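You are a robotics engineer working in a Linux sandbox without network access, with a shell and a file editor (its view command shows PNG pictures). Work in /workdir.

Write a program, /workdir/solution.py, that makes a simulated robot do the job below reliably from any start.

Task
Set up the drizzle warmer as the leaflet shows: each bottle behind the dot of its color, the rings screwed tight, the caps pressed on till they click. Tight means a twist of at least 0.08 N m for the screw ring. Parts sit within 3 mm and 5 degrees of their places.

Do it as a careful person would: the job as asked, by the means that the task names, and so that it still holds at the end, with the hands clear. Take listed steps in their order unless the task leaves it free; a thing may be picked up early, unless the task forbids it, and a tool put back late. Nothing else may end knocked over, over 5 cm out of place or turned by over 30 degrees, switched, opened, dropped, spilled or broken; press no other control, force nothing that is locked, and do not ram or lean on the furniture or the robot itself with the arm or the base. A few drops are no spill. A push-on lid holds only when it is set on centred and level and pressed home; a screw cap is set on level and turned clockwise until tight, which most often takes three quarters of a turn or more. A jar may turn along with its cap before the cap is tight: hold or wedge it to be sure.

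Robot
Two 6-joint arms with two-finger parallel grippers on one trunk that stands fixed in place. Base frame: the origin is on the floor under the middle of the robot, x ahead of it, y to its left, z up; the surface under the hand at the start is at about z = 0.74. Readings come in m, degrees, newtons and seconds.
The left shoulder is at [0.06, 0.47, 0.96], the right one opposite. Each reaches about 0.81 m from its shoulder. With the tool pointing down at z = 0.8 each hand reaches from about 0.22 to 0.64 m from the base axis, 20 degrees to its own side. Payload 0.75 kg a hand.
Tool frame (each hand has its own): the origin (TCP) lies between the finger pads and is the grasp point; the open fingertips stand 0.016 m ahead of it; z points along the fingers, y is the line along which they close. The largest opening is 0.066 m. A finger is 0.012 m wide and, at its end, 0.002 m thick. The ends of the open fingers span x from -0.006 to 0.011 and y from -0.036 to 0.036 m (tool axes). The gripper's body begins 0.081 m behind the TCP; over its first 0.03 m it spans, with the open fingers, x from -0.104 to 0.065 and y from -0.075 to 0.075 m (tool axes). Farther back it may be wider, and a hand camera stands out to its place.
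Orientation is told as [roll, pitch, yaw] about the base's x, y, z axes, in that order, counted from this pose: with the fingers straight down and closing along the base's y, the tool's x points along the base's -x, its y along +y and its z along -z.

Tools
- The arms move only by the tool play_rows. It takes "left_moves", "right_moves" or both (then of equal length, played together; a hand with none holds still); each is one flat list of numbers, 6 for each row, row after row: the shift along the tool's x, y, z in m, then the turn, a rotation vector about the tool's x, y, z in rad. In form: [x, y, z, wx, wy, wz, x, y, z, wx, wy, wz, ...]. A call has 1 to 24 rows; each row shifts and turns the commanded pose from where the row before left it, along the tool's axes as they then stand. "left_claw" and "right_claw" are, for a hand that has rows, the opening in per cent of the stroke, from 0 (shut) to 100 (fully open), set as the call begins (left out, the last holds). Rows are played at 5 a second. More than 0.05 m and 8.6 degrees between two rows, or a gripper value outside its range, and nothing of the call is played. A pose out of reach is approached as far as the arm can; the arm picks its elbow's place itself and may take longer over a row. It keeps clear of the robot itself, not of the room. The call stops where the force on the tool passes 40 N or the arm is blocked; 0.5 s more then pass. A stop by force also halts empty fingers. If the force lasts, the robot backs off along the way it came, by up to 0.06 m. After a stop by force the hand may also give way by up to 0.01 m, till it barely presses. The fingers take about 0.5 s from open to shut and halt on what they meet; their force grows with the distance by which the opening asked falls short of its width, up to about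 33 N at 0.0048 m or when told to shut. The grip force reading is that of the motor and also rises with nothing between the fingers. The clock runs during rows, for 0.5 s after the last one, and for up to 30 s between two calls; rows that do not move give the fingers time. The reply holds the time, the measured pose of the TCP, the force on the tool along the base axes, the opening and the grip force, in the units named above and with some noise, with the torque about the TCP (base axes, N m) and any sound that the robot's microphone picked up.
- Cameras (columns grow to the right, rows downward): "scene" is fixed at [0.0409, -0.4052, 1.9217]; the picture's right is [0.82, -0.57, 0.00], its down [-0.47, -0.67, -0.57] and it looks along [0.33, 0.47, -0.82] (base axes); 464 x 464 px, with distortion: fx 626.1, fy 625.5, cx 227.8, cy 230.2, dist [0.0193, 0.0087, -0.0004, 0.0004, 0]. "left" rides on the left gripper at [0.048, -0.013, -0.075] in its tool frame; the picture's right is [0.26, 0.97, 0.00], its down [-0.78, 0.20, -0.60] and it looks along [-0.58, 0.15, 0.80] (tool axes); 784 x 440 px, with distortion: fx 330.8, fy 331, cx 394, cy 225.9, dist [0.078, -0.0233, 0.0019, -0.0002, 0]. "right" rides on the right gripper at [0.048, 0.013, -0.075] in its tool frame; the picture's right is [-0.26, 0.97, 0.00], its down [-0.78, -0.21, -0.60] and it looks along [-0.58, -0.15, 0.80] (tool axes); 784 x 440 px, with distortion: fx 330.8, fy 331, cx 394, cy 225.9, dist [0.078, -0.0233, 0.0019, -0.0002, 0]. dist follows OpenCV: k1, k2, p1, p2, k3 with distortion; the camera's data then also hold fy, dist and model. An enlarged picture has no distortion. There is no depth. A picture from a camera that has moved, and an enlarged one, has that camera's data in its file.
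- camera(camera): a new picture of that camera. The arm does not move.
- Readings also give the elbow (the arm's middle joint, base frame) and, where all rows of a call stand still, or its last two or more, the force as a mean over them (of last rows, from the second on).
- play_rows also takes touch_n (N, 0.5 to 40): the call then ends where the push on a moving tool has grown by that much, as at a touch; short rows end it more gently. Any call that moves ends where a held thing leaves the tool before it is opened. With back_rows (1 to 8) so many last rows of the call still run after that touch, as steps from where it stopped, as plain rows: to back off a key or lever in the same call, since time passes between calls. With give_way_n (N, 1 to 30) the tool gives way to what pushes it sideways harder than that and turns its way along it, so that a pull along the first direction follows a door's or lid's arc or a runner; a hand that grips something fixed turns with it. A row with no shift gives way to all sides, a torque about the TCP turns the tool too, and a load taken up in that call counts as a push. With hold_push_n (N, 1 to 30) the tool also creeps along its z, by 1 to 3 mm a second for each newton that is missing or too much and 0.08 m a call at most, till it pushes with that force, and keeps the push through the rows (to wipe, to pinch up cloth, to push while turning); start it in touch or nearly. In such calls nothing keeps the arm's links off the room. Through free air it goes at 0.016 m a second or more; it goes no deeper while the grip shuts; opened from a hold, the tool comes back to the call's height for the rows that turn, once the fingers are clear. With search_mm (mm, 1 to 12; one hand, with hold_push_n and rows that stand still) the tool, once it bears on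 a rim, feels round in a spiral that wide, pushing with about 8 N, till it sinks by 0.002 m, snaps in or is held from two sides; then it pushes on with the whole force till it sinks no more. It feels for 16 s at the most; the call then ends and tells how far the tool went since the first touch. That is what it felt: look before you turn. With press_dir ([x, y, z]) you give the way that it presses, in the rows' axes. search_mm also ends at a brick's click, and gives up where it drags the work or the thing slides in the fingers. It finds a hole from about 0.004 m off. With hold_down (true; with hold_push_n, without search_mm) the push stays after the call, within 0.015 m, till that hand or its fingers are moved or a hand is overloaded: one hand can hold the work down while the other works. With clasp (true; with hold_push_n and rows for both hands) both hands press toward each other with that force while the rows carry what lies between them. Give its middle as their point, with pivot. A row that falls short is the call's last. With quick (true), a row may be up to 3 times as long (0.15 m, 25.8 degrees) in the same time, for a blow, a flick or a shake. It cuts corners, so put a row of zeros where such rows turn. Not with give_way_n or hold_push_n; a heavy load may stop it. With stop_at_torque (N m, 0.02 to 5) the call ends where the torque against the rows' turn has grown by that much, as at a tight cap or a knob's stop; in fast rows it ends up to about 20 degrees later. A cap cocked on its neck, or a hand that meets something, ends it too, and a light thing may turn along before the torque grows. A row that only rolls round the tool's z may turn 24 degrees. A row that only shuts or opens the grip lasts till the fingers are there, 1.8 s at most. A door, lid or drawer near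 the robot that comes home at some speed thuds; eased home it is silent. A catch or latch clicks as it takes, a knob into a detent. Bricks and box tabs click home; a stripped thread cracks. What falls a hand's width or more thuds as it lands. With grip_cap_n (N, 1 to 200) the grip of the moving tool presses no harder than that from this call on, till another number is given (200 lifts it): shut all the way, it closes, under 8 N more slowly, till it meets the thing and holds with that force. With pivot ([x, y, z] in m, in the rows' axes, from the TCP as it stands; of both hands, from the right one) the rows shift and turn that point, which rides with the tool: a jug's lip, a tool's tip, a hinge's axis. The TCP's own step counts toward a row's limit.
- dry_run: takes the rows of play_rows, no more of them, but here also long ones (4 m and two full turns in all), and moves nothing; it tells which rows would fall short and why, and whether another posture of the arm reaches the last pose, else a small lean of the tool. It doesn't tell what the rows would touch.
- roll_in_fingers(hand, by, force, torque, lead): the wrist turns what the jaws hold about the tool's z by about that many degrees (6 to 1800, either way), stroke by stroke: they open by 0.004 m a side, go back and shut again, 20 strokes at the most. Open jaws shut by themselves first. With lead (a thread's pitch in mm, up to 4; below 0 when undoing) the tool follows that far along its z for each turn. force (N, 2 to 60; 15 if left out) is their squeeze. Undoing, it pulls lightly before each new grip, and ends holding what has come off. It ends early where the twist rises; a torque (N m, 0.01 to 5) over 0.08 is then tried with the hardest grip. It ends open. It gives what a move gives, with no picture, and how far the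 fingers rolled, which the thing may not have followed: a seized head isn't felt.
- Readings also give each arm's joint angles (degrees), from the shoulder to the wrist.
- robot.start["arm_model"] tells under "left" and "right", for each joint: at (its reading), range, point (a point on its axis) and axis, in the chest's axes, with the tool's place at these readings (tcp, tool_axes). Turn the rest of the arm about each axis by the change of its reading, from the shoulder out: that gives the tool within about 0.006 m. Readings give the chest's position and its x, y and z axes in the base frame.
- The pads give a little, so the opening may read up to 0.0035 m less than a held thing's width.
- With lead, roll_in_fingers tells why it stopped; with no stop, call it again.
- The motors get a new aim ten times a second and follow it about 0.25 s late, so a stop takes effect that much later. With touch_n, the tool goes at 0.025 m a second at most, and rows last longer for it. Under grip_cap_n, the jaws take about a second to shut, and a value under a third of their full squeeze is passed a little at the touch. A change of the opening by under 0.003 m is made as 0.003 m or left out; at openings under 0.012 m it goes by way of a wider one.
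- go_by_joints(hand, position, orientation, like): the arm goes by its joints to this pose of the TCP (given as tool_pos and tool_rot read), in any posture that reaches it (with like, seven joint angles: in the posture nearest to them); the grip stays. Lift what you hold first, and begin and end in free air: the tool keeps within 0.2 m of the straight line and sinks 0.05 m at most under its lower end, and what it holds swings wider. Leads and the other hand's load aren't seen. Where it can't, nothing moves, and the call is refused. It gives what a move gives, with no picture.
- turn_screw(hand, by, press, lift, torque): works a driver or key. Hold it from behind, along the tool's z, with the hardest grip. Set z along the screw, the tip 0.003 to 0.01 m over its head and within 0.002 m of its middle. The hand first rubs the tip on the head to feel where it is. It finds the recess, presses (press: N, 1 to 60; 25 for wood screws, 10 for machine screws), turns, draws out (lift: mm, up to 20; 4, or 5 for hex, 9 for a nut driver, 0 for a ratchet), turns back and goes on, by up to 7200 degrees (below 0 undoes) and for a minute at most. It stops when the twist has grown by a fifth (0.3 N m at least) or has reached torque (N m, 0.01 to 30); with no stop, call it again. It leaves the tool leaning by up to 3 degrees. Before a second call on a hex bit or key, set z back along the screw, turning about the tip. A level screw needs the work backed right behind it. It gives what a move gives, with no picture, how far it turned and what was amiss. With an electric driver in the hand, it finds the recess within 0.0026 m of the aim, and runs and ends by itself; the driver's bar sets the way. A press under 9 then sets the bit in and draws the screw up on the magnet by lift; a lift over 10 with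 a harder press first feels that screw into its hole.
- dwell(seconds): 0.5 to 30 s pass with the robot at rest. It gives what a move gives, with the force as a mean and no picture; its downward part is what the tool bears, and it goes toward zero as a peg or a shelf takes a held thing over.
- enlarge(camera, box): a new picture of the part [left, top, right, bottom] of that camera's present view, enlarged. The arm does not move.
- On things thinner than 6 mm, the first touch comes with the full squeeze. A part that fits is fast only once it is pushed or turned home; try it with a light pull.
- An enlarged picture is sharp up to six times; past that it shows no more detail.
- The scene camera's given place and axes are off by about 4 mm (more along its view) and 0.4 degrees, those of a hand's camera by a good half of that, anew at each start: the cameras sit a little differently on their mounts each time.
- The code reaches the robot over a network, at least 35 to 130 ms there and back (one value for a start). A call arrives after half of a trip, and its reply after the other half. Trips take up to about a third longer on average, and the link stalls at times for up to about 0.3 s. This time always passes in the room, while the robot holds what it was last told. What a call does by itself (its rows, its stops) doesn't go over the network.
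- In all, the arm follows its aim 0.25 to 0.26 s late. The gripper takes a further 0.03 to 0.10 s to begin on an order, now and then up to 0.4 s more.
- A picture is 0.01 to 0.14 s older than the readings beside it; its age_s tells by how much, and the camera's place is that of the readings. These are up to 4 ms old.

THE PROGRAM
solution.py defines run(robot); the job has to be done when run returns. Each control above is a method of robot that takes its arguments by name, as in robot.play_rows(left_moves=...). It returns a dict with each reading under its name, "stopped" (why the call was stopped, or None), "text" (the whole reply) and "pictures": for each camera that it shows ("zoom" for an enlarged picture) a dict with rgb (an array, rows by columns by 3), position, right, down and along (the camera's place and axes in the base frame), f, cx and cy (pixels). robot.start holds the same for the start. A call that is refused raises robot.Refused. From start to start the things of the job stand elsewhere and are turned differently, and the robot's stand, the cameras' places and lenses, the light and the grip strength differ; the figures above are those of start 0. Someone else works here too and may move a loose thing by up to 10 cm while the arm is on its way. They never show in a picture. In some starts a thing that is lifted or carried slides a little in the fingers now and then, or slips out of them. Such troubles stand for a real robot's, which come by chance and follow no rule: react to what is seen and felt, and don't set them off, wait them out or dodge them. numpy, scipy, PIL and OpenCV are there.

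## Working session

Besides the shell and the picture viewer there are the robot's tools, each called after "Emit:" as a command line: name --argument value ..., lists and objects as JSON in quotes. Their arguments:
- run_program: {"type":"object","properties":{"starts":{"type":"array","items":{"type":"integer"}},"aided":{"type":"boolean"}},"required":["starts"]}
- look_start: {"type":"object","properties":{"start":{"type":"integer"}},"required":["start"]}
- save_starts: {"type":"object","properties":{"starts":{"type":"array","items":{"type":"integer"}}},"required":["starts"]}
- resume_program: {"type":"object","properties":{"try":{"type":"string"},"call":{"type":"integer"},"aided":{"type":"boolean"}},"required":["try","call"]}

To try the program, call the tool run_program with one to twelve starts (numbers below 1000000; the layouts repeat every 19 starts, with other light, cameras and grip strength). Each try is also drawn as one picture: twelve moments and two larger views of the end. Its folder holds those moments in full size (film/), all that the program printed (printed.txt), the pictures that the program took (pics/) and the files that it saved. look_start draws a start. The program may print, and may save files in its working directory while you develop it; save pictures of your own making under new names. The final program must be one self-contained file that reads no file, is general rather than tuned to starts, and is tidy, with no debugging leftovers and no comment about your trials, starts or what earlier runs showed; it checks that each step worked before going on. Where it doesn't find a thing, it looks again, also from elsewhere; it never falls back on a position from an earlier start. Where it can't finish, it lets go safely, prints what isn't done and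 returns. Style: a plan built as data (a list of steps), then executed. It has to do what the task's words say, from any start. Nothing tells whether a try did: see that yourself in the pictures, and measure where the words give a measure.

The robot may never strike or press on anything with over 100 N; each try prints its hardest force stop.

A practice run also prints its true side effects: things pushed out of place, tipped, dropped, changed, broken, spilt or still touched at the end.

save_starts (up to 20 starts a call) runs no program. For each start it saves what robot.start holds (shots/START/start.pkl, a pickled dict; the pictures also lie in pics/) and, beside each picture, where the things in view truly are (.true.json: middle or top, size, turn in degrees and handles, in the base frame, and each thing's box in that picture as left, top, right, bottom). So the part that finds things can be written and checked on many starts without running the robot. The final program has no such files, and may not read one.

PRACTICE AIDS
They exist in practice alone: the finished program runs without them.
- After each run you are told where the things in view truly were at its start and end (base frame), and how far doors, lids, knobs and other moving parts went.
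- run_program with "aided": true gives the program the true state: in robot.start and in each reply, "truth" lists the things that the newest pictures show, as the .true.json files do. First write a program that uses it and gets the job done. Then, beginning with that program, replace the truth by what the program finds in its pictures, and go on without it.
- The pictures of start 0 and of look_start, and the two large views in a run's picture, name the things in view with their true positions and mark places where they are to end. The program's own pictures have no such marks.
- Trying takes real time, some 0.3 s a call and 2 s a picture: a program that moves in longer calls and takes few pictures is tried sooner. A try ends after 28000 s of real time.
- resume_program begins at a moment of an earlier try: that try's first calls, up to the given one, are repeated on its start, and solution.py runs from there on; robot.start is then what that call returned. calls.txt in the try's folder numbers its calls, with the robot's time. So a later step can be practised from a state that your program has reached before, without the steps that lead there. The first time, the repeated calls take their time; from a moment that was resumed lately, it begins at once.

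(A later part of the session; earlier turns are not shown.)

View /workdir/tmp/m1.png

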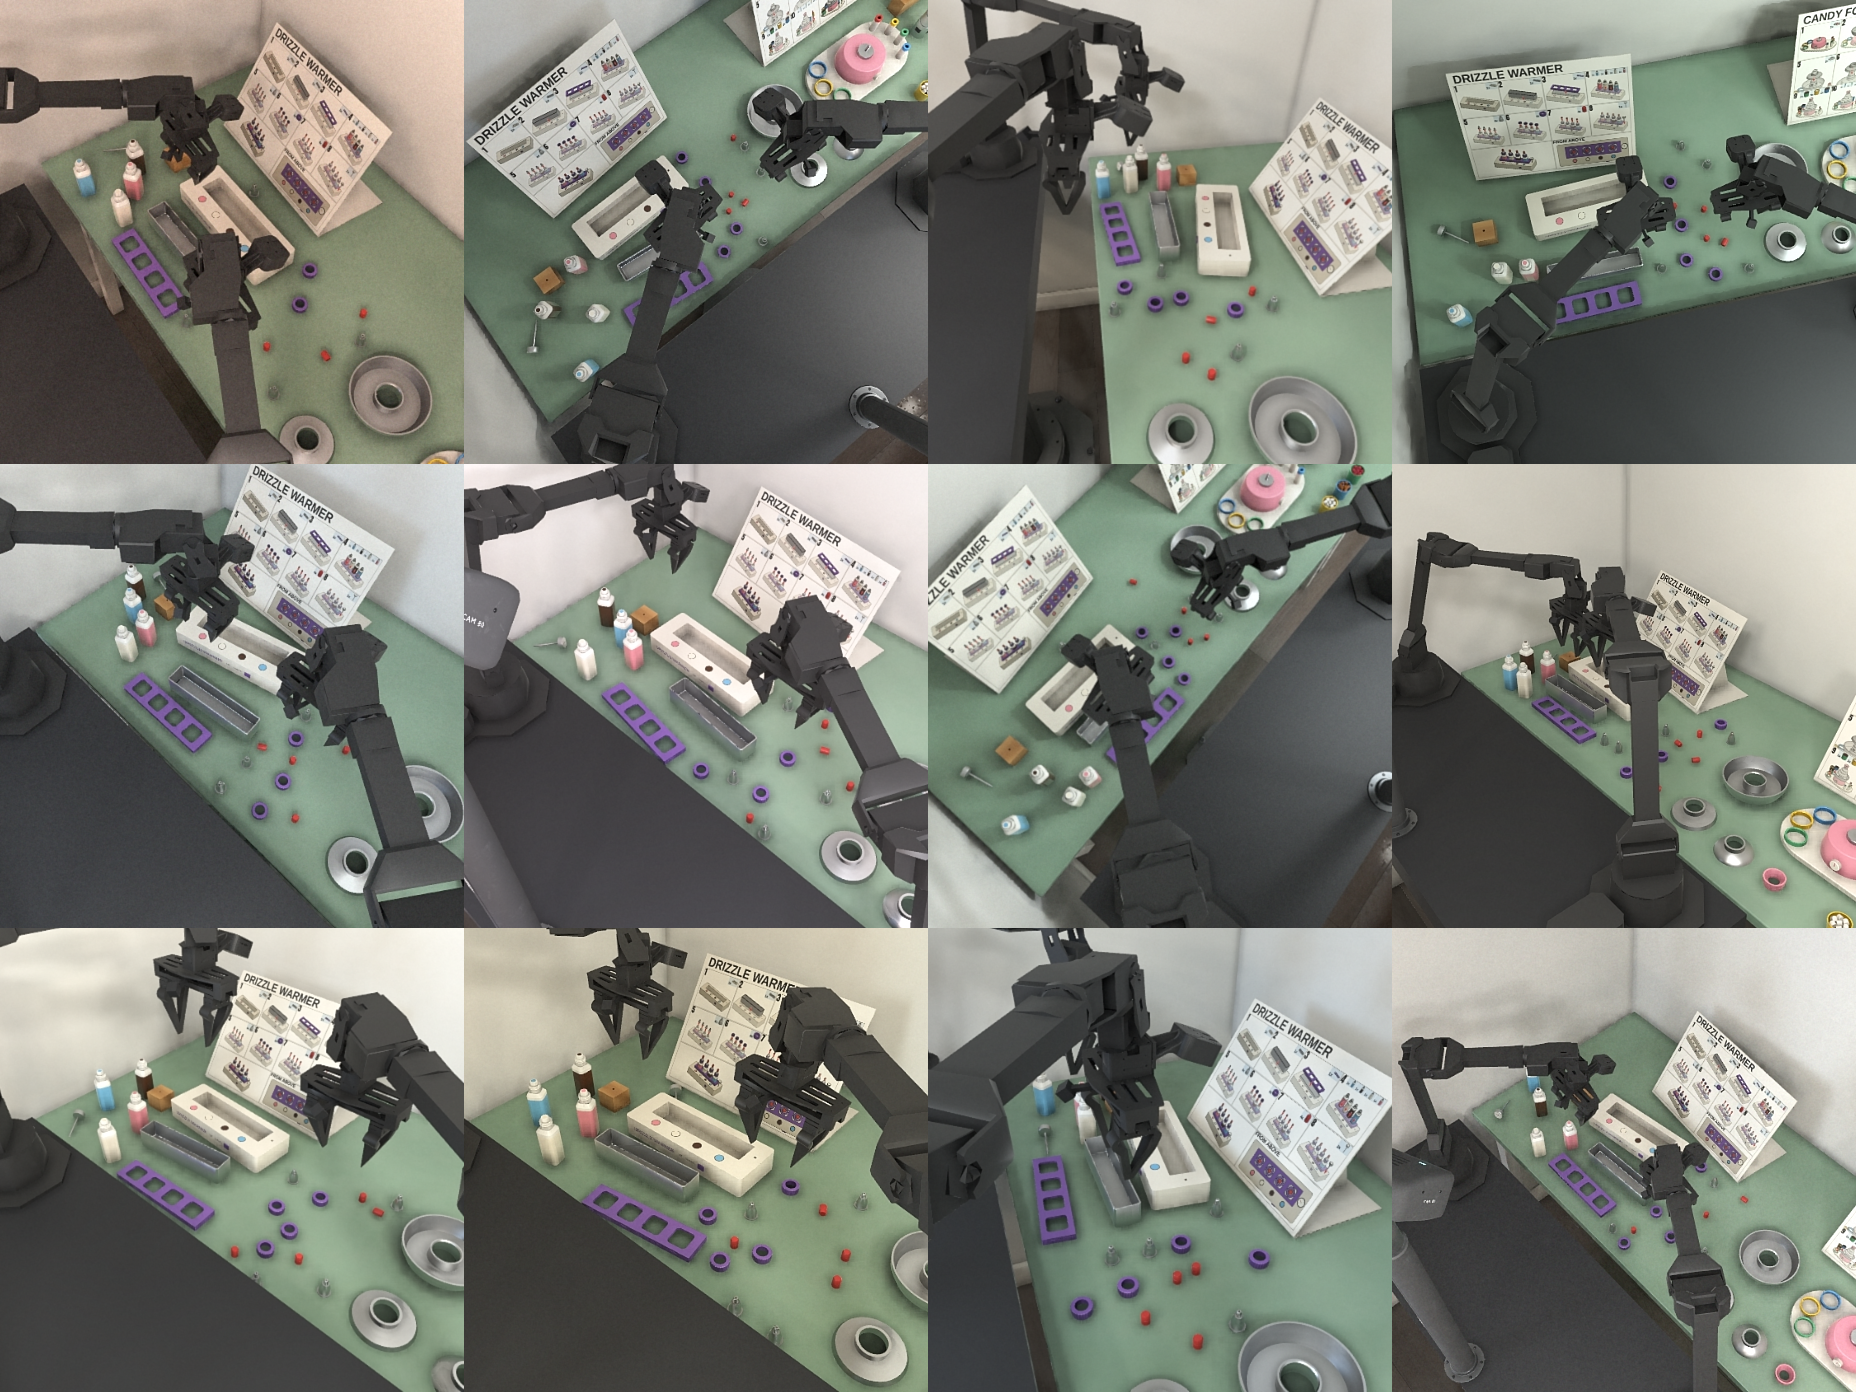

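View /workdir/tmp/m2.png

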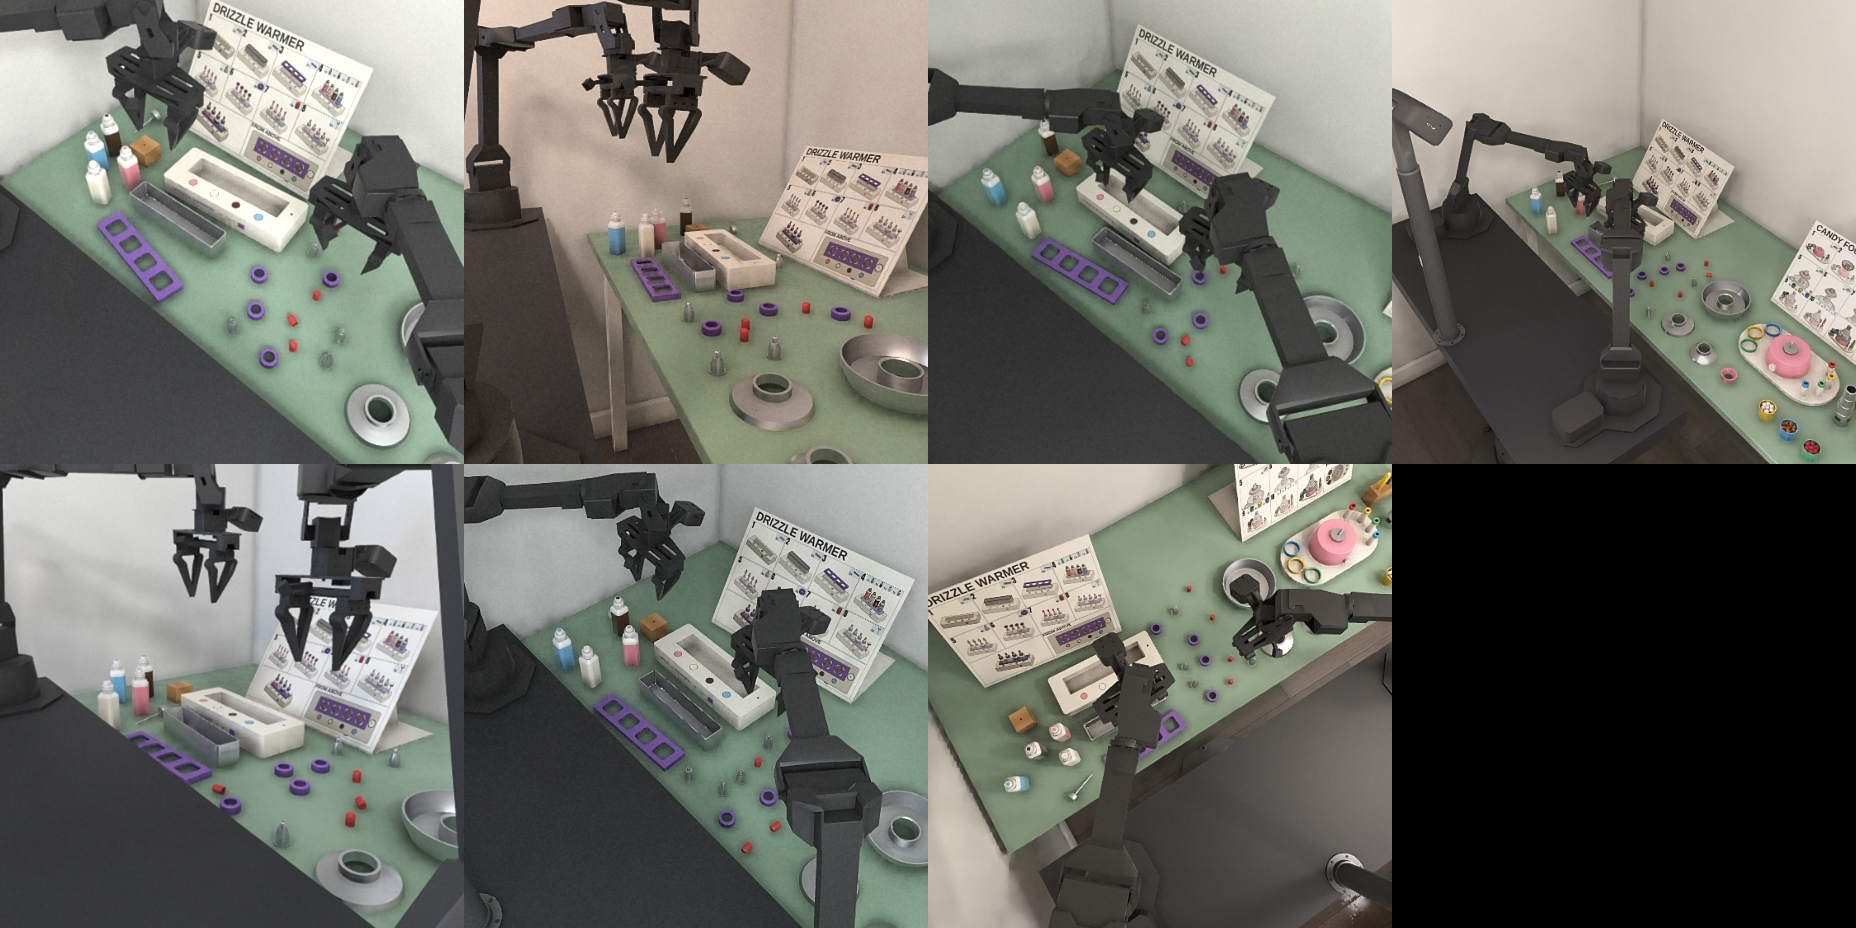

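```bash
cd /workdir; python -c "
import json,pickle
for i in range(19):
    t=json.load(open(f'shots/{i}/pics/000_scene.true.json'))['things']
    d=pickle.load(open(f'shots/{i}/start.pkl','rb'))
    print('---',i,'L',d['left_tool_pos'],'R',d['right_tool_pos'],'sh',d['arm_model']['left']['point'][1],d['arm_model']['right']['point'][1],d['chest position'],'cam',d['pictures']['scene']['position'], d['pictures']['left']['rgb'].shape,d['pictures']['left']['f'])
    g={}
    for x in t:
        g.setdefault(x['name'].split()[-1] if 'bottle' not in x['name'] else 'bottle',[]).append('(%d,%d y%d%s)'%(x['centre'][0]*1000,x['centre'][1]*1000,x['yaw'],' T%d'%x['tilt'] if x['tilt'] else ''))
    print('  '+' | '.join(k+' '+''.join(v) for k,v in g.items()))
"
```

```text
--- 0 L [0.436, 0.3005, 1.004] R [0.2872, -0.0245, 1.0434] sh [0.06, 0.47, 0.0] [0.06, -0.47, 0.0] [-0.0, 0.0001, 0.9601] cam [ 0.0409 -0.4052  1.9217] (440, 784, 3) 330.8
  warmer (533,280 y-90) | liner (406,298 y91) | cover (308,291 y-91) | bottle (397,503 y-53)(336,449 y175)(438,562 y-93)(306,578 y-100) | nozzle (581,-103 y-163)(366,-89 y-1)(634,340 y118)(311,139 y145) | thermometer (430,650 y52 T80) | ring (393,77 y-114)(389,142 y-68) | cap (414,-4 y-55)(295,-22 y-92)
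--- 1 L [0.3372, 0.1034, 1.0262] R [0.3183, -0.151, 1.0234] sh [0.06, 0.47, 0.0] [0.06, -0.47, 0.0] [-0.0, 0.0, 0.9598] cam [0.2034 0.1854 1.8278] (440, 784, 3) 330.8
  warmer (510,149 y-88) | liner (372,159 y-96) | cover (271,209 y-96) | bottle (472,351 y-108)(340,375 y-75)(422,469 y-71)(246,475 y-81) | nozzle (468,-203 y176)(383,-192 y160)(231,-75 y-128)(392,-20 y-103) | thermometer (396,540 y-129 T80) | ring (300,-38 y-67)(272,26 y178) | cap (350,-51 y-113)(382,-86 y-82)
--- 2 L [0.4027, 0.2562, 0.992] R [0.2802, -0.0664, 1.0634] sh [0.06, 0.47, 0.0] [0.06, -0.47, 0.0] [0.0, -0.0002, 0.96] cam [ 0.3195 -0.5699  1.3887] (440, 784, 3) 330.8
  warmer (611,173 y-103) | liner (474,207 y-93) | cover (361,216 y-84) | bottle (512,404 y-82)(416,409 y-77)(457,471 y-85)(338,392 y-88) | nozzle (544,-175 y97)(329,-38 y142)(443,52 y-176)(652,-77 y-81) | thermometer (430,535 y-72 T80) | ring (357,22 y-79)(414,-35 y-79) | cap (486,-209 y-74)(448,-170 y-90)
--- 3 L [0.3396, 0.0927, 1.0002] R [0.3256, -0.1353, 1.0228] sh [0.06, 0.47, 0.0] [0.06, -0.47, 0.0] [-0.0001, -0.0001, 0.9601] cam [-0.0171  0.1974  2.1493] (440, 784, 3) 330.8
  warmer (504,161 y-87) | liner (340,180 y-90) | cover (258,206 y-89) | bottle (363,337 y-97)(369,402 y-102)(265,396 y-123)(288,514 y-74) | nozzle (623,-107 y-135)(556,-161 y92)(264,-194 y126)(308,19 y-26) | thermometer (498,510 y143 T80) | ring (266,-106 y-88)(315,-45 y-79) | cap (360,-108 y-81)(461,-49 y-82)
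--- 4 L [0.3615, 0.2094, 1.0231] R [0.3479, -0.0551, 1.0111] sh [0.06, 0.47, 0.0] [0.06, -0.47, 0.0] [-0.0002, 0.0001, 0.9598] cam [ 0.0257 -0.1942  1.6348] (440, 784, 3) 330.8
  warmer (513,250 y-78) | liner (362,186 y96) | cover (279,254 y-89) | bottle (384,441 y-68)(320,439 y-69)(460,575 y-88)(407,516 y-87) | nozzle (494,19 y176)(588,-19 y173)(316,37 y-47)(238,38 y89) | thermometer (530,552 y168 T79) | ring (258,-54 y-83)(338,-47 y27) | cap (297,-115 y-54)(366,38 y119 T90)
--- 5 L [0.4492, 0.3615, 1.0325] R [0.2771, -0.0805, 1.069] sh [0.06, 0.47, 0.0] [0.06, -0.47, 0.0] [0.0001, -0.0002, 0.9599] cam [-0.2811 -0.3959  1.8368] (440, 784, 3) 330.8
  warmer (487,260 y-92) | liner (367,147 y-95) | cover (266,261 y82) | bottle (378,404 y-94)(280,460 y-88)(432,557 y120)(407,469 y-74) | nozzle (239,-107 y166)(291,18 y103)(522,54 y-11)(383,-148 y-151) | thermometer (275,600 y44 T80) | ring (259,78 y-65)(300,-47 y-62) | cap (243,-66 y-86)(437,-167 y-112)
--- 6 L [0.3365, 0.2478, 1.0308] R [0.346, -0.061, 0.9672] sh [0.06, 0.47, 0.0] [0.06, -0.47, 0.0] [0.0001, -0.0002, 0.96] cam [0.151  0.3927 1.8195] (440, 784, 3) 330.8
  warmer (521,226 y-93) | liner (415,230 y-90) | cover (319,217 y-92) | bottle (337,404 y-102)(336,462 y14)(428,475 y-98)(397,595 y-112) | nozzle (449,26 y151)(461,-154 y93)(364,-151 y-75)(637,192 y-171) | thermometer (555,583 y98 T80) | ring (326,53 y-78)(388,42 y-95) | cap (354,-81 y-89)(380,-41 y-93)
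--- 7 L [0.3316, 0.1204, 1.0157] R [0.2708, -0.1003, 1.0758] sh [0.06, 0.47, 0.0] [0.06, -0.47, 0.0] [0.0, 0.0, 0.9601] cam [-0.4478 -1.013   1.74  ] (440, 784, 3) 330.8
  warmer (540,228 y-93) | liner (420,244 y-88) | cover (345,200 y-91) | bottle (431,395 y-81)(336,379 y-60)(414,488 y103)(327,443 y-73) | nozzle (377,-7 y-100)(371,44 y75)(634,-168 y123)(524,-30 y15) | ring (332,-93 y-75)(443,-101 y-67) | cap (350,-186 y-54 T90)(515,-89 y-96 T90)(587,-97 y-81)
--- 8 L [0.3447, 0.2364, 1.0952] R [0.3468, -0.0601, 1.0101] sh [0.06, 0.47, 0.0] [0.06, -0.47, 0.0] [0.0001, 0.0, 0.9599] cam [-0.1349 -0.2647  1.4297] (440, 784, 3) 330.8
  warmer (508,318 y-95) | liner (375,330 y-85) | cover (264,279 y-89) | bottle (377,487 y-80)(266,456 y-109)(487,594 y-85)(383,630 y-111) | nozzle (557,-104 y69)(224,-3 y29)(479,99 y-25)(291,-100 y84) | thermometer (276,620 y122 T80) | ring (387,75 y-87)(290,28 y-95) | cap (312,-32 y-53)(247,65 y-120)
--- 9 L [0.3594, 0.213, 1.0337] R [0.3404, -0.0893, 0.9975] sh [0.06, 0.47, 0.0] [0.06, -0.47, 0.0] [-0.0001, 0.0, 0.96] cam [-0.164  -0.3763  1.4766] (440, 784, 3) 330.8
  warmer (484,180 y-90) | liner (367,212 y-86) | cover (268,123 y-82) | bottle (377,392 y-57)(272,381 y-73)(464,508 y-90)(334,499 y-56) | nozzle (410,-13 y-67)(563,-152 y-102)(235,-112 y-177)(234,-186 y100) | thermometer (579,326 y132 T80) | ring (287,-39 y-18)(346,-83 y-95) | cap (334,-34 y-117)(378,-206 y-86)
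--- 10 L [0.3271, 0.1334, 1.0338] R [0.3266, -0.1334, 1.0349] sh [0.06, 0.47, 0.0] [0.06, -0.47, 0.0] [-0.0002, -0.0001, 0.9599] cam [ 0.19   -0.6007  1.3841] (440, 784, 3) 330.8
  warmer (506,204 y-97) | liner (385,156 y-91) | cover (272,163 y-96) | bottle (394,387 y-83)(385,326 y-104)(476,496 y-85)(322,479 y30) | nozzle (543,15 y-164)(464,-212 y-166)(331,-27 y95)(395,-33 y66) | thermometer (295,345 y170 T80) | ring (261,-107 y-89)(337,-95 y-96) | cap (397,-222 y-99)(414,-106 y-102)
--- 11 L [0.3356, 0.2491, 1.0534] R [0.3441, -0.0735, 1.0006] sh [0.06, 0.47, 0.0] [0.06, -0.47, 0.0] [-0.0001, 0.0001, 0.96] cam [-0.2494 -0.5608  2.2628] (440, 784, 3) 330.8
  warmer (563,254 y-83) | liner (432,181 y-87) | cover (330,239 y-90) | bottle (399,369 y-109)(313,413 y-116)(411,529 y-117)(457,624 y-37) | nozzle (300,71 y-21)(433,-147 y-127)(616,-14 y125) | thermometer (333,618 y-59 T80) | ring (426,29 y-83)(293,16 y-61)(400,-55 y-83) | cap (464,-32 y-93)(339,28 y-89)
--- 12 L [0.3126, 0.1657, 1.0849] R [0.3923, -0.1393, 0.9672] sh [0.06, 0.47, 0.0] [0.06, -0.47, 0.0] [-0.0001, -0.0001, 0.96] cam [-0.078  -0.3039  1.6013] (440, 784, 3) 330.8
  warmer (506,176 y-85) | liner (384,228 y-88) | cover (274,233 y-101) | bottle (405,393 y-97)(331,410 y-64)(450,503 y-112)(389,484 y82) | nozzle (273,-17 y143)(331,-187 y177)(386,-177 y-88)(512,-32 y88) | thermometer (564,515 y83 T80) | ring (269,-106 y-97)(395,17 y-61) | cap (315,-125 y-59)(357,-92 y63 T90)
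--- 13 L [0.3183, 0.1541, 1.0672] R [0.3356, -0.1088, 1.0449] sh [0.06, 0.47, 0.0] [0.06, -0.47, 0.0] [0.0, -0.0, 0.96] cam [ 0.1442 -0.742   1.094 ] (440, 784, 3) 330.8
  warmer (569,200 y-92) | liner (465,180 y-90) | cover (384,170 y-92) | bottle (462,403 y103)(415,343 y-92)(578,501 y-114)(349,392 y-53) | nozzle (391,-42 y44)(469,-205 y65)(372,-213 y-7)(686,148 y-72) | thermometer (676,449 y91 T79) | ring (508,11 y-79)(411,-100 y-85) | cap (468,-112 y-125)(449,-145 y-97)
--- 14 L [0.3907, 0.1436, 0.9674] R [0.3255, -0.1359, 1.017] sh [0.06, 0.47, 0.0] [0.06, -0.47, 0.0] [-0.0, 0.0001, 0.9602] cam [-0.0193 -0.2979  1.6702] (440, 784, 3) 330.8
  warmer (471,181 y-92) | liner (365,83 y-88) | cover (276,182 y-82) | bottle (378,404 y-99)(281,348 y-88)(500,515 y-103)(295,493 y-87) | nozzle (590,-204 y6)(301,-1 y-71)(573,106 y102)(599,244 y168) | ring (271,-66 y-71)(352,-110 y-121)(546,-128 y-107) | cap (265,-147 y-128)(298,-112 y1 T90)
--- 15 L [0.3351, 0.1108, 0.991] R [0.3277, -0.1293, 1.0058] sh [0.06, 0.47, 0.0] [0.06, -0.47, 0.0] [-0.0001, -0.0001, 0.96] cam [-0.5428 -1.2823  2.2056] (440, 784, 3) 330.8
  warmer (620,199 y-80) | liner (477,127 y-80) | cover (386,117 y-90) | bottle (494,369 y-79)(342,339 y-23)(494,519 y-119)(360,478 y-52) | nozzle (572,-194 y138)(586,-40 y-52)(394,-32 y96)(363,-210 y8) | thermometer (688,469 y65 T80) | ring (371,-100 y-68)(455,-59 y-97) | cap (456,-112 y-89)(498,-208 y-101)
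--- 16 L [0.3573, 0.2162, 1.0513] R [0.3447, -0.0739, 0.9945] sh [0.06, 0.47, 0.0] [0.06, -0.47, 0.0] [-0.0001, 0.0002, 0.96] cam [-0.1044 -0.5067  1.1338] (440, 784, 3) 330.8
  warmer (483,280 y-90) | liner (369,257 y-93) | cover (277,242 y95) | bottle (357,491 y-105)(256,434 y-66)(424,604 y-87)(350,603 y-113) | nozzle (570,69 y22)(580,262 y-151)(286,-89 y142)(617,-27 y-96) | thermometer (354,436 y92 T80) | ring (278,20 y-97)(426,63 y-81) | cap (396,-113 y-110)(448,-89 y-123 T90)
--- 17 L [0.342, 0.2406, 1.077] R [0.3426, -0.0827, 1.0324] sh [0.06, 0.47, 0.0] [0.06, -0.47, 0.0] [0.0001, -0.0001, 0.9599] cam [-0.2038 -0.5325  1.8026] (440, 784, 3) 330.8
  warmer (483,211 y-90) | liner (358,180 y-90) | cover (260,203 y94) | bottle (384,387 y141)(272,394 y-75)(427,490 y-88)(257,482 y-93) | nozzle (268,41 y-5)(344,-34 y88)(450,-6 y-141)(296,-31 y3) | thermometer (473,562 y-60 T80) | ring (258,-86 y-123)(352,-104 y-80) | cap (244,-155 y-177 T90)(317,-158 y175 T90)
--- 18 L [0.3533, 0.223, 1.0545] R [0.3399, -0.0924, 0.9947] sh [0.06, 0.47, 0.0] [0.06, -0.47, 0.0] [0.0, -0.0, 0.9599] cam [0.2053 0.2681 1.8285] (440, 784, 3) 330.8
  warmer (525,219 y-94) | liner (404,234 y-92) | cover (308,229 y-88) | bottle (447,409 y87)(377,419 y-94)(438,485 y-98)(390,567 y-112) | nozzle (372,23 y-8)(589,-51 y-97)(341,-153 y-136)(430,17 y-31) | thermometer (299,434 y-168 T79) | ring (318,1 y-91)(416,-41 y-82) | cap (324,-67 y-118)(514,-132 y-88)
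```

```bash
cd /workdir; cat > solution.py <<'E'
import numpy as np
def run(robot):
    print(robot.start.get('truth'))
    r=robot.enlarge(camera='scene',box=[220,80,340,200])
    r=robot.enlarge(camera='scene',box=[320,80,440,200])
    r=robot.enlarge(camera='scene',box=[200,170,320,290])
    r=robot.enlarge(camera='scene',box=[300,170,420,290])
    print(r['text'])
    print({k:v for k,v in r['pictures']['zoom'].items() if k!='rgb'}, r['pictures']['zoom']['rgb'].shape)
    r=robot.camera(camera='left')
    print(r['text'])
    print(r.keys())
E
```

```text
(no output)
```

Emit:
run_program --starts '[10]' --aided true

```text
start 10: the program ran to its end; ended at 0 s after 5 calls; force stops 0; side effects: none; picture: runs/002_start10/film.png
truly, at the start (base frame, m): drizzle warmer middle [0.506, 0.204, 0.765], turned -97.0 degrees; warmer liner middle [0.385, 0.156, 0.763], turned -91.0 degrees; warmer cover middle [0.272, 0.163, 0.746], turned -96.0 degrees; pink candy bottle middle [0.394, 0.387, 0.795], turned -83.0 degrees; piping nozzle middle [0.543, 0.015, 0.756], turned -164.0 degrees; white candy bottle middle [0.385, 0.326, 0.795], turned -104.0 degrees; piping nozzle middle [0.464, -0.212, 0.756], turned -166.0 degrees; chocolate bottle middle [0.476, 0.496, 0.795], turned -85.0 degrees; piping nozzle middle [0.331, -0.027, 0.756], turned 95.0 degrees; blue candy bottle middle [0.322, 0.479, 0.795], turned 30.0 degrees; piping nozzle middle [0.395, -0.033, 0.756], turned 66.0 degrees; candy thermometer middle [0.295, 0.345, 0.749], turned 170.0 degrees; screw ring middle [0.261, -0.107, 0.747], turned -89.0 degrees; tip cap middle [0.397, -0.222, 0.749], turned -99.0 degrees; screw ring middle [0.337, -0.095, 0.747], turned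 -96.0 degrees; tip cap middle [0.414, -0.106, 0.749], turned -102.0 degrees
truly, at the end (base frame, m): drizzle warmer middle [0.506, 0.204, 0.765], turned -97.0 degrees; warmer liner middle [0.385, 0.156, 0.763], turned -91.0 degrees; warmer cover middle [0.272, 0.163, 0.746], turned -96.0 degrees; pink candy bottle middle [0.394, 0.387, 0.795], turned -83.0 degrees; piping nozzle middle [0.543, 0.015, 0.756], turned -164.0 degrees; white candy bottle middle [0.385, 0.326, 0.795], turned -104.0 degrees; piping nozzle middle [0.464, -0.212, 0.756], turned -166.0 degrees; chocolate bottle middle [0.476, 0.496, 0.795], turned -85.0 degrees; piping nozzle middle [0.331, -0.027, 0.756], turned 95.0 degrees; blue candy bottle middle [0.322, 0.479, 0.795], turned 30.0 degrees; piping nozzle middle [0.395, -0.033, 0.756], turned 66.0 degrees; candy thermometer middle [0.295, 0.345, 0.749], turned 170.0 degrees; screw ring middle [0.261, -0.107, 0.747], turned -89.0 degrees; tip cap middle [0.397, -0.222, 0.749], turned -99.0 degrees; screw ring middle [0.337, -0.095, 0.747], turned -96.0 degrees; tip cap middle [0.414, -0.106, 0.749], turned -102.0 degrees
5, 0.156, 0.763], 'size': [0.23, 0.05, 0.046], 'yaw': -91.0, 'tilt': 0, 'foot_top_z': [0.74, 0.786]}, {'name': 'warmer cover', 'centre': [0.272, 0.163, 0.746], 'size': [0.238, 0.058, 0.013], 'yaw': -96.0, 'tilt': 0, 'foot_top_z': [0.74, 0.753]}, {'name': 'pink candy bottle', 'centre': [0.394, 0.387, 0.795], 'size': [0.036, 0.036, 0.11], 'yaw': -83.0, 'tilt': 0, 'foot_top_z': [0.74, 0.85]}, {'name': 'piping nozzle', 'centre': [0.543, 0.015, 0.756], 'size': [0.024, 0.024, 0.033], 'yaw': -164.0, 'tilt': 0, 'foot_top_z': [0.74, 0.773]}, {'name': 'white candy bottle', 'centre': [0.385, 0.326, 0.795], 'size': [0.036, 0.036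, 0.11], 'yaw': -104.0, 'tilt': 0, 'foot_top_z': [0.74, 0.85]}, {'name': 'piping nozzle', 'centre': [0.464, -0.212, 0.756], 'size': [0.024, 0.024, 0.033], 'yaw': -166.0, 'tilt': 0, 'foot_top_z': [0.74, 0.773]}, {'name': 'chocolate bottle', 'centre': [0.476, 0.496, 0.795], 'size': [0.036, 0.036, 0.11], 'yaw': -85.0, 'tilt': 0, 'foot_top_z': [0.74, 0.85]}, {'name': 'piping nozzle', 'centre': [0.331, -0.027, 0.756], 'size': [0.024, 0.024, 0.033], 'yaw': 95.0, 'tilt': 0, 'foot_top_z': [0.74, 0.773]}, {'name': 'blue candy bottle', 'centre': [0.322, 0.479, 0.795], 'size': [0.036, 0.036, 0.11], 'yaw': 30.0, 'tilt': 0, 'foot_top_z': [0.74, 0.85]}, {'name': 'piping nozzle', 'centre': [0.395, -0.033, 0.756], 'size': [0.024, 0.024, 0.033], 'yaw': 66.0, 'tilt': 0, 'foot_top_z': [0.74, 0.773]}, {'name': 'candy thermometer', 'centre': [0.295, 0.345, 0.749], 'size': [0.029, 0.029, 0.08], 'yaw': 170.0, 'tilt': 80, 'foot_top_z': [0.724, 0.773]}, {'name': 'screw ring', 'centre': [0.261, -0.107, 0.747], 'size': [0.033, 0.033, 0.014], 'yaw': -89.0, 'tilt': 0, 'foot_top_z': [0.74, 0.754]}, {'name': 'tip cap', 'centre': [0.397, -0.222, 0.749], 'size': [0.014, 0.014, 0.019], 'yaw': -99.0, 'tilt': 0, 'foot_top_z': [0.74, 0.759]}, {'name': 'screw ring', 'centre': [0.337, -0.095, 0.747], 'size': [0.033, 0.033, 0.014], 'yaw': -96.0, 'tilt': 0, 'foot_top_z': [0.74, 0.754]}, {'name': 'tip cap', 'centre': [0.414, -0.106, 0.749], 'size': [0.014, 0.014, 0.019], 'yaw': -102.0, 'tilt': 0, 'foot_top_z': [0.74, 0.759]}]
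3.86 times; it has an f, cx and cy of its own
{'position': array([ 0.19  , -0.6007,  1.3841]), 'right': array([ 0.9332, -0.3594,  0.    ]), 'down': array([-0.2155, -0.5596, -0.8002]), 'along': array([ 0.2876,  0.7468, -0.5997]), 'f': 1992.2, 'cx': -277.6, 'cy': 232.7, 'age_s': 0.073} (464, 464, 3)
taken
dict_keys(['stopped', 'text', 'taken', 'truth', 'pictures'])
```

```bash
cd /workdir; ls -R runs/002_start10 | head -40; cat runs/002_start10/calls.txt; python -c "
from PIL import Image
import glob
f=sorted(glob.glob('runs/002_start10/pics/*zoom*.png'))
W=Image.new('RGB',(464*4,464*4))
for i,x in enumerate(f):
    W.paste(Image.open(x).resize((928,928),Image.LANCZOS),(928*(i%2),928*(i//2)))
W.save('tmp/m1.png')
"
```

```text
runs/002_start10:
calls.txt
film
film.png
pics
printed.txt
solution.py

runs/002_start10/film:
00_0s.png
01_0s.png
02_0s.png
03_0s.png
04_0s.png
05_0s.png
06_0s.png
07_0s.png
08_0s.png
09_0s.png
10_0s.png
11_0s.png

runs/002_start10/pics:
000_left.json
000_left.png
000_right.json
000_right.png
000_scene.json
000_scene.png
001_zoom.json
001_zoom.png
002_zoom.json
002_zoom.png
003_zoom.json
003_zoom.png
004_zoom.json
004_zoom.png
005_left.json
005_left.png
1 0.1 s enlarge
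2 0.1 s enlarge
3 0.2 s enlarge
4 0.3 s enlarge
5 0.3 s camera
```

View /workdir/tmp/m1.png

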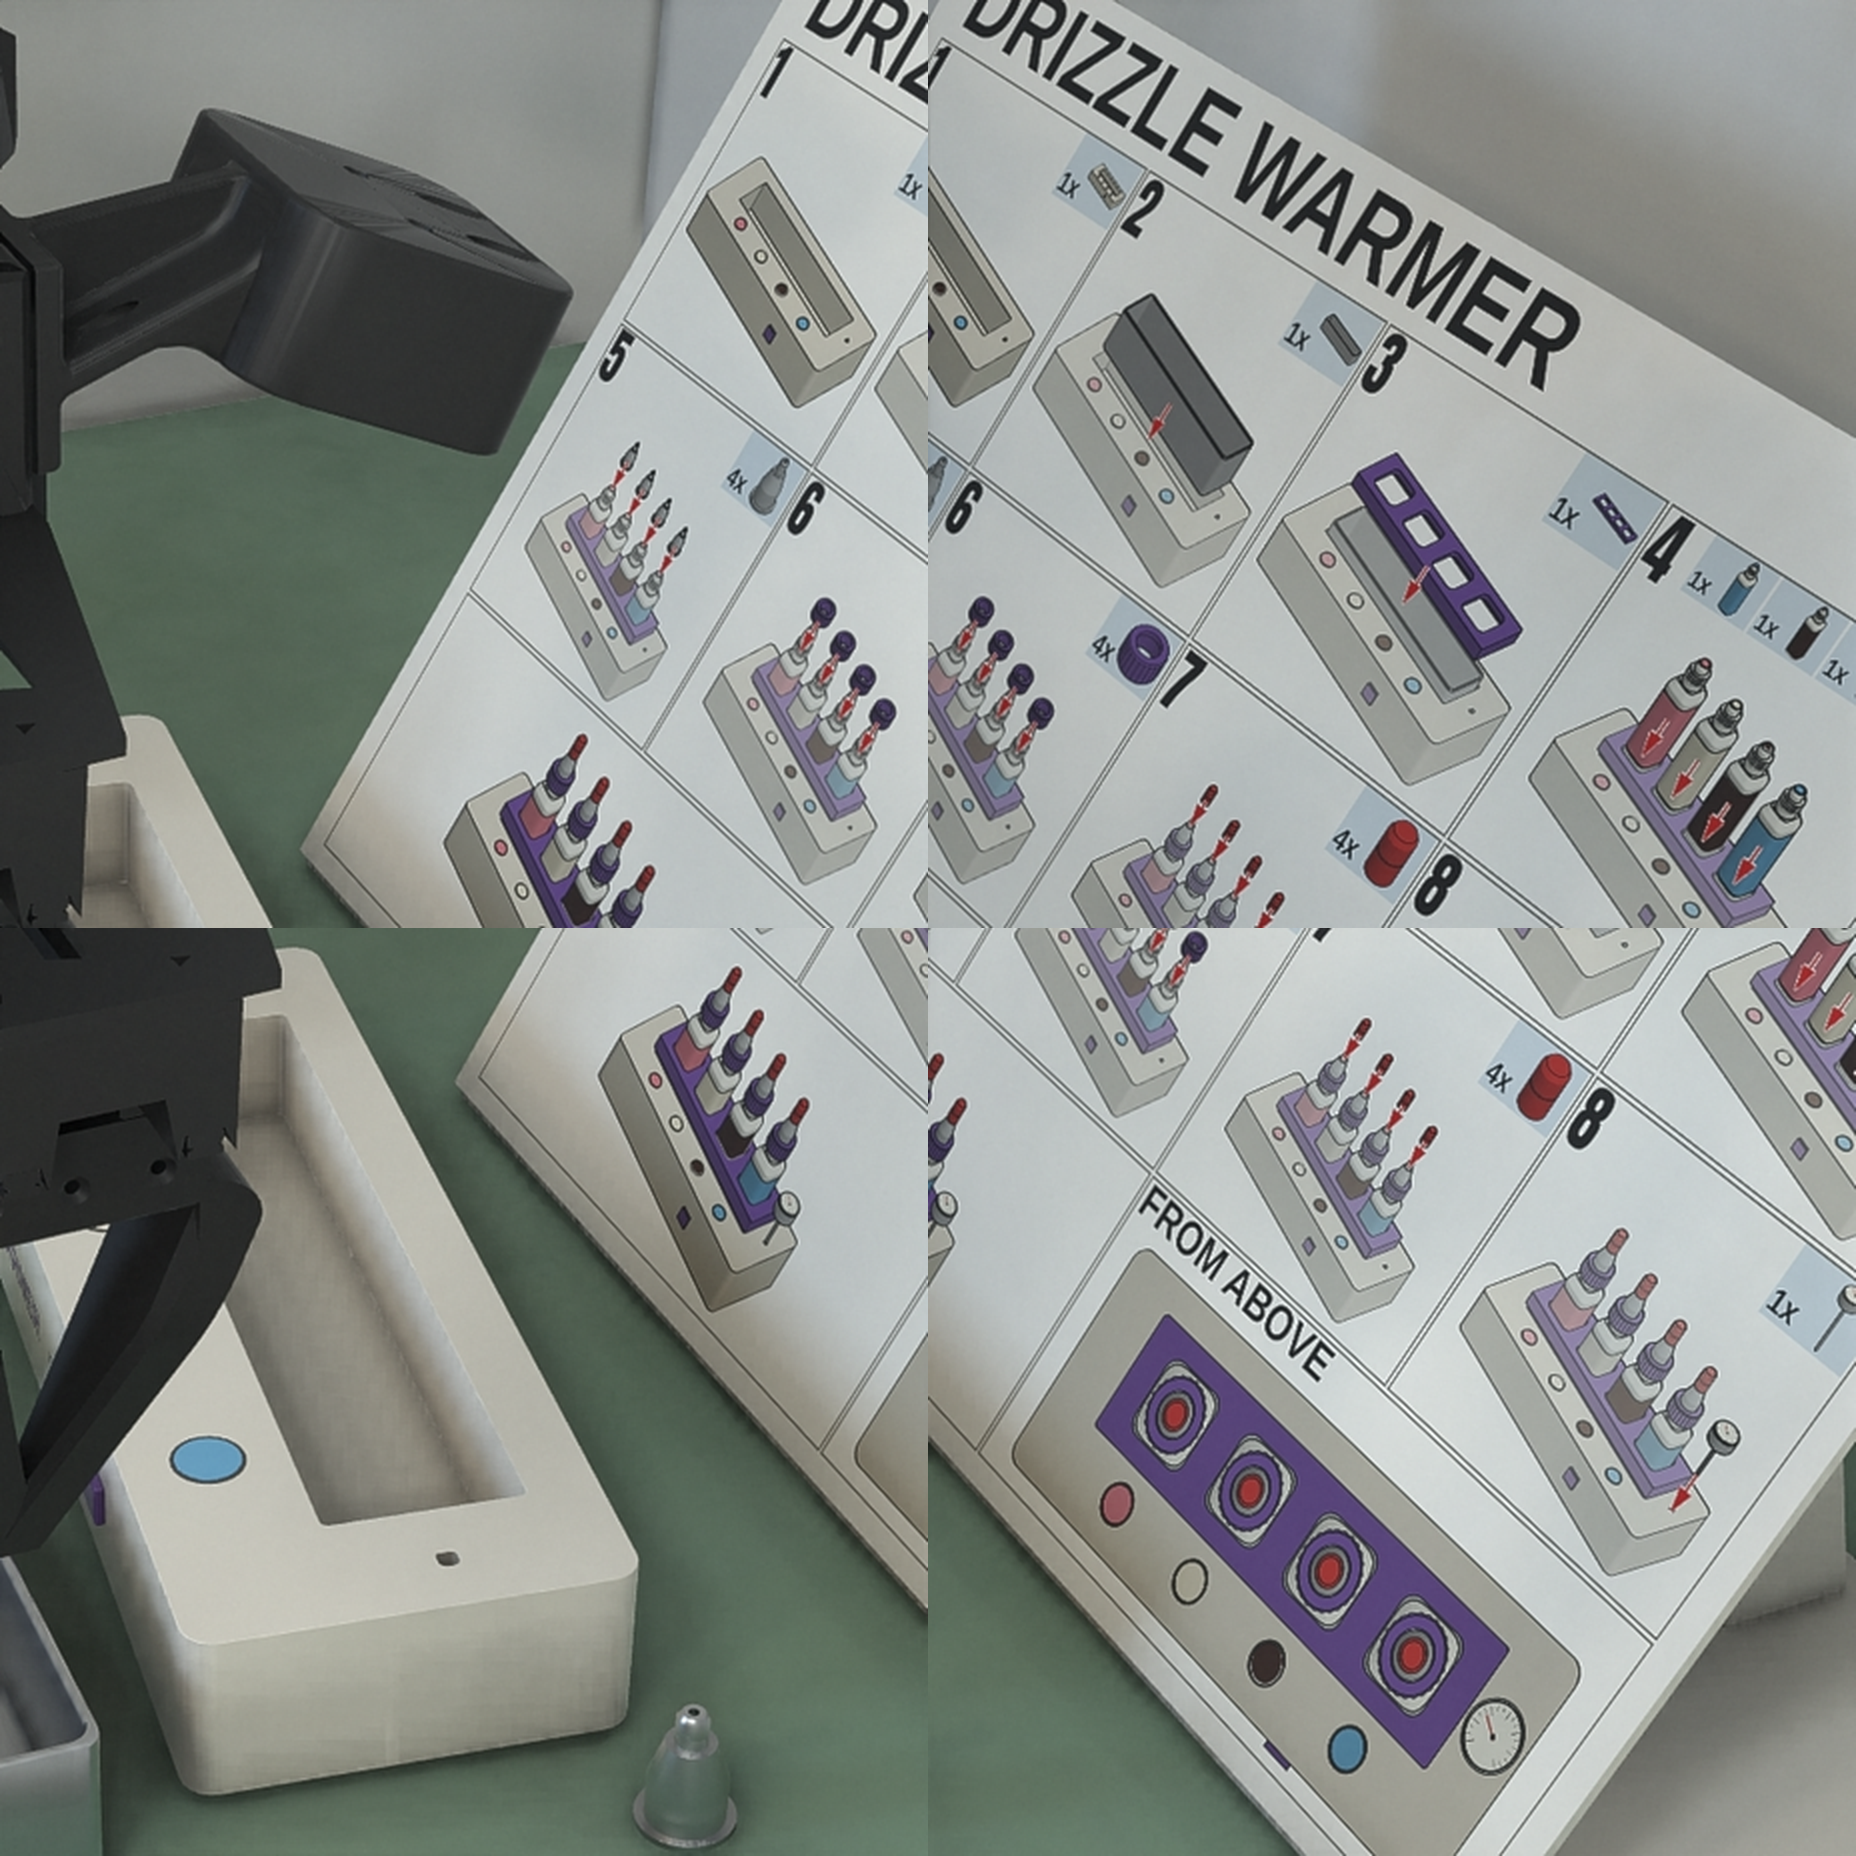

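View /workdir/runs/002_start10/film.png

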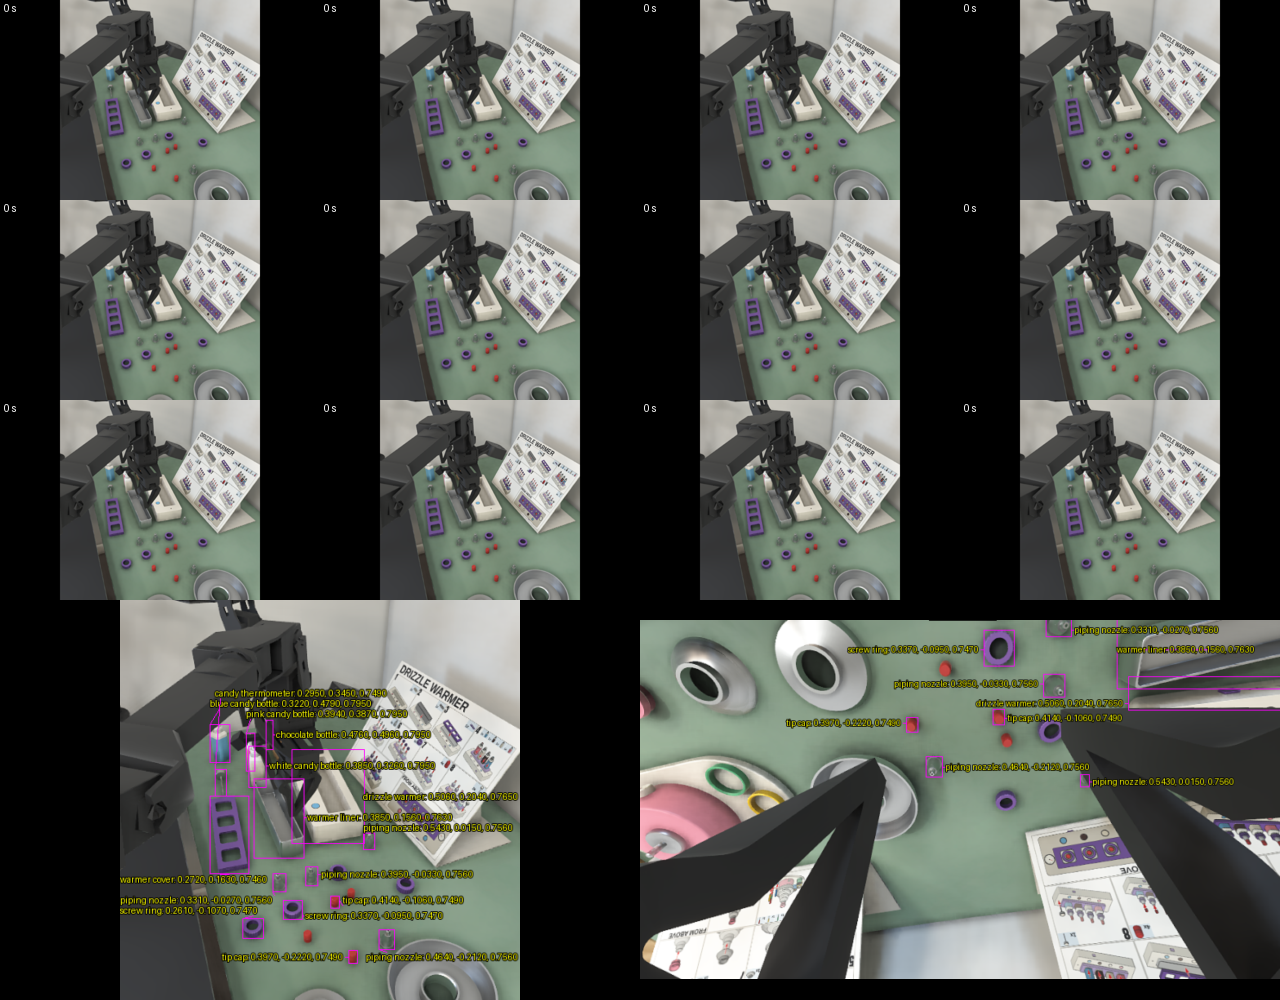

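```bash
cd /workdir
cat > solution.py <<'E'
import numpy as np, pickle, time
from scipy.spatial.transform import Rotation as Rot
R0=np.diag([-1.,1,-1])
def pose(r,h):
    return np.array(r[h+'_tool_pos']), Rot.from_euler('xyz',r[h+'_tool_rot'],degrees=True).as_matrix()@R0
def run(robot):
    def show(tag,r):
        print(tag,r['clock'],r['left_tool_pos'],r['left_tool_rot'],r['left_joint angles'],r['left_wrist_force'],r['left_width'],r['stopped'],list(r.get('pictures',{})))
    show('start',robot.start)
    t=time.time()
    r=robot.play_rows(left_moves=[0]*6); show('zero',r); print(r['text'],time.time()-t)
    r=robot.play_rows(left_moves=[0]*6); show('zero',r)
    for i in range(8):
        r=robot.play_rows(left_moves=[0,0,0.002,0,0,0]); show('dn',r)
    for i in range(12):
        r=robot.play_rows(left_moves=[0,0,-0.002,0,0,0]); show('up',r)
    for i in range(8):
        r=robot.play_rows(left_moves=[0,0.002,0,0,0,0]); show('y+',r)
    for i in range(8):
        r=robot.play_rows(left_moves=[0,-0.002,0,0,0,0]); show('y-',r)
    r=robot.dwell(seconds=2); show('dwell',r)
    r=robot.dry_run(left_moves=[-0.4,0,0,0,0,0]); print(r)
    print(time.time()-t)
E
```

```text
(no output)
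```

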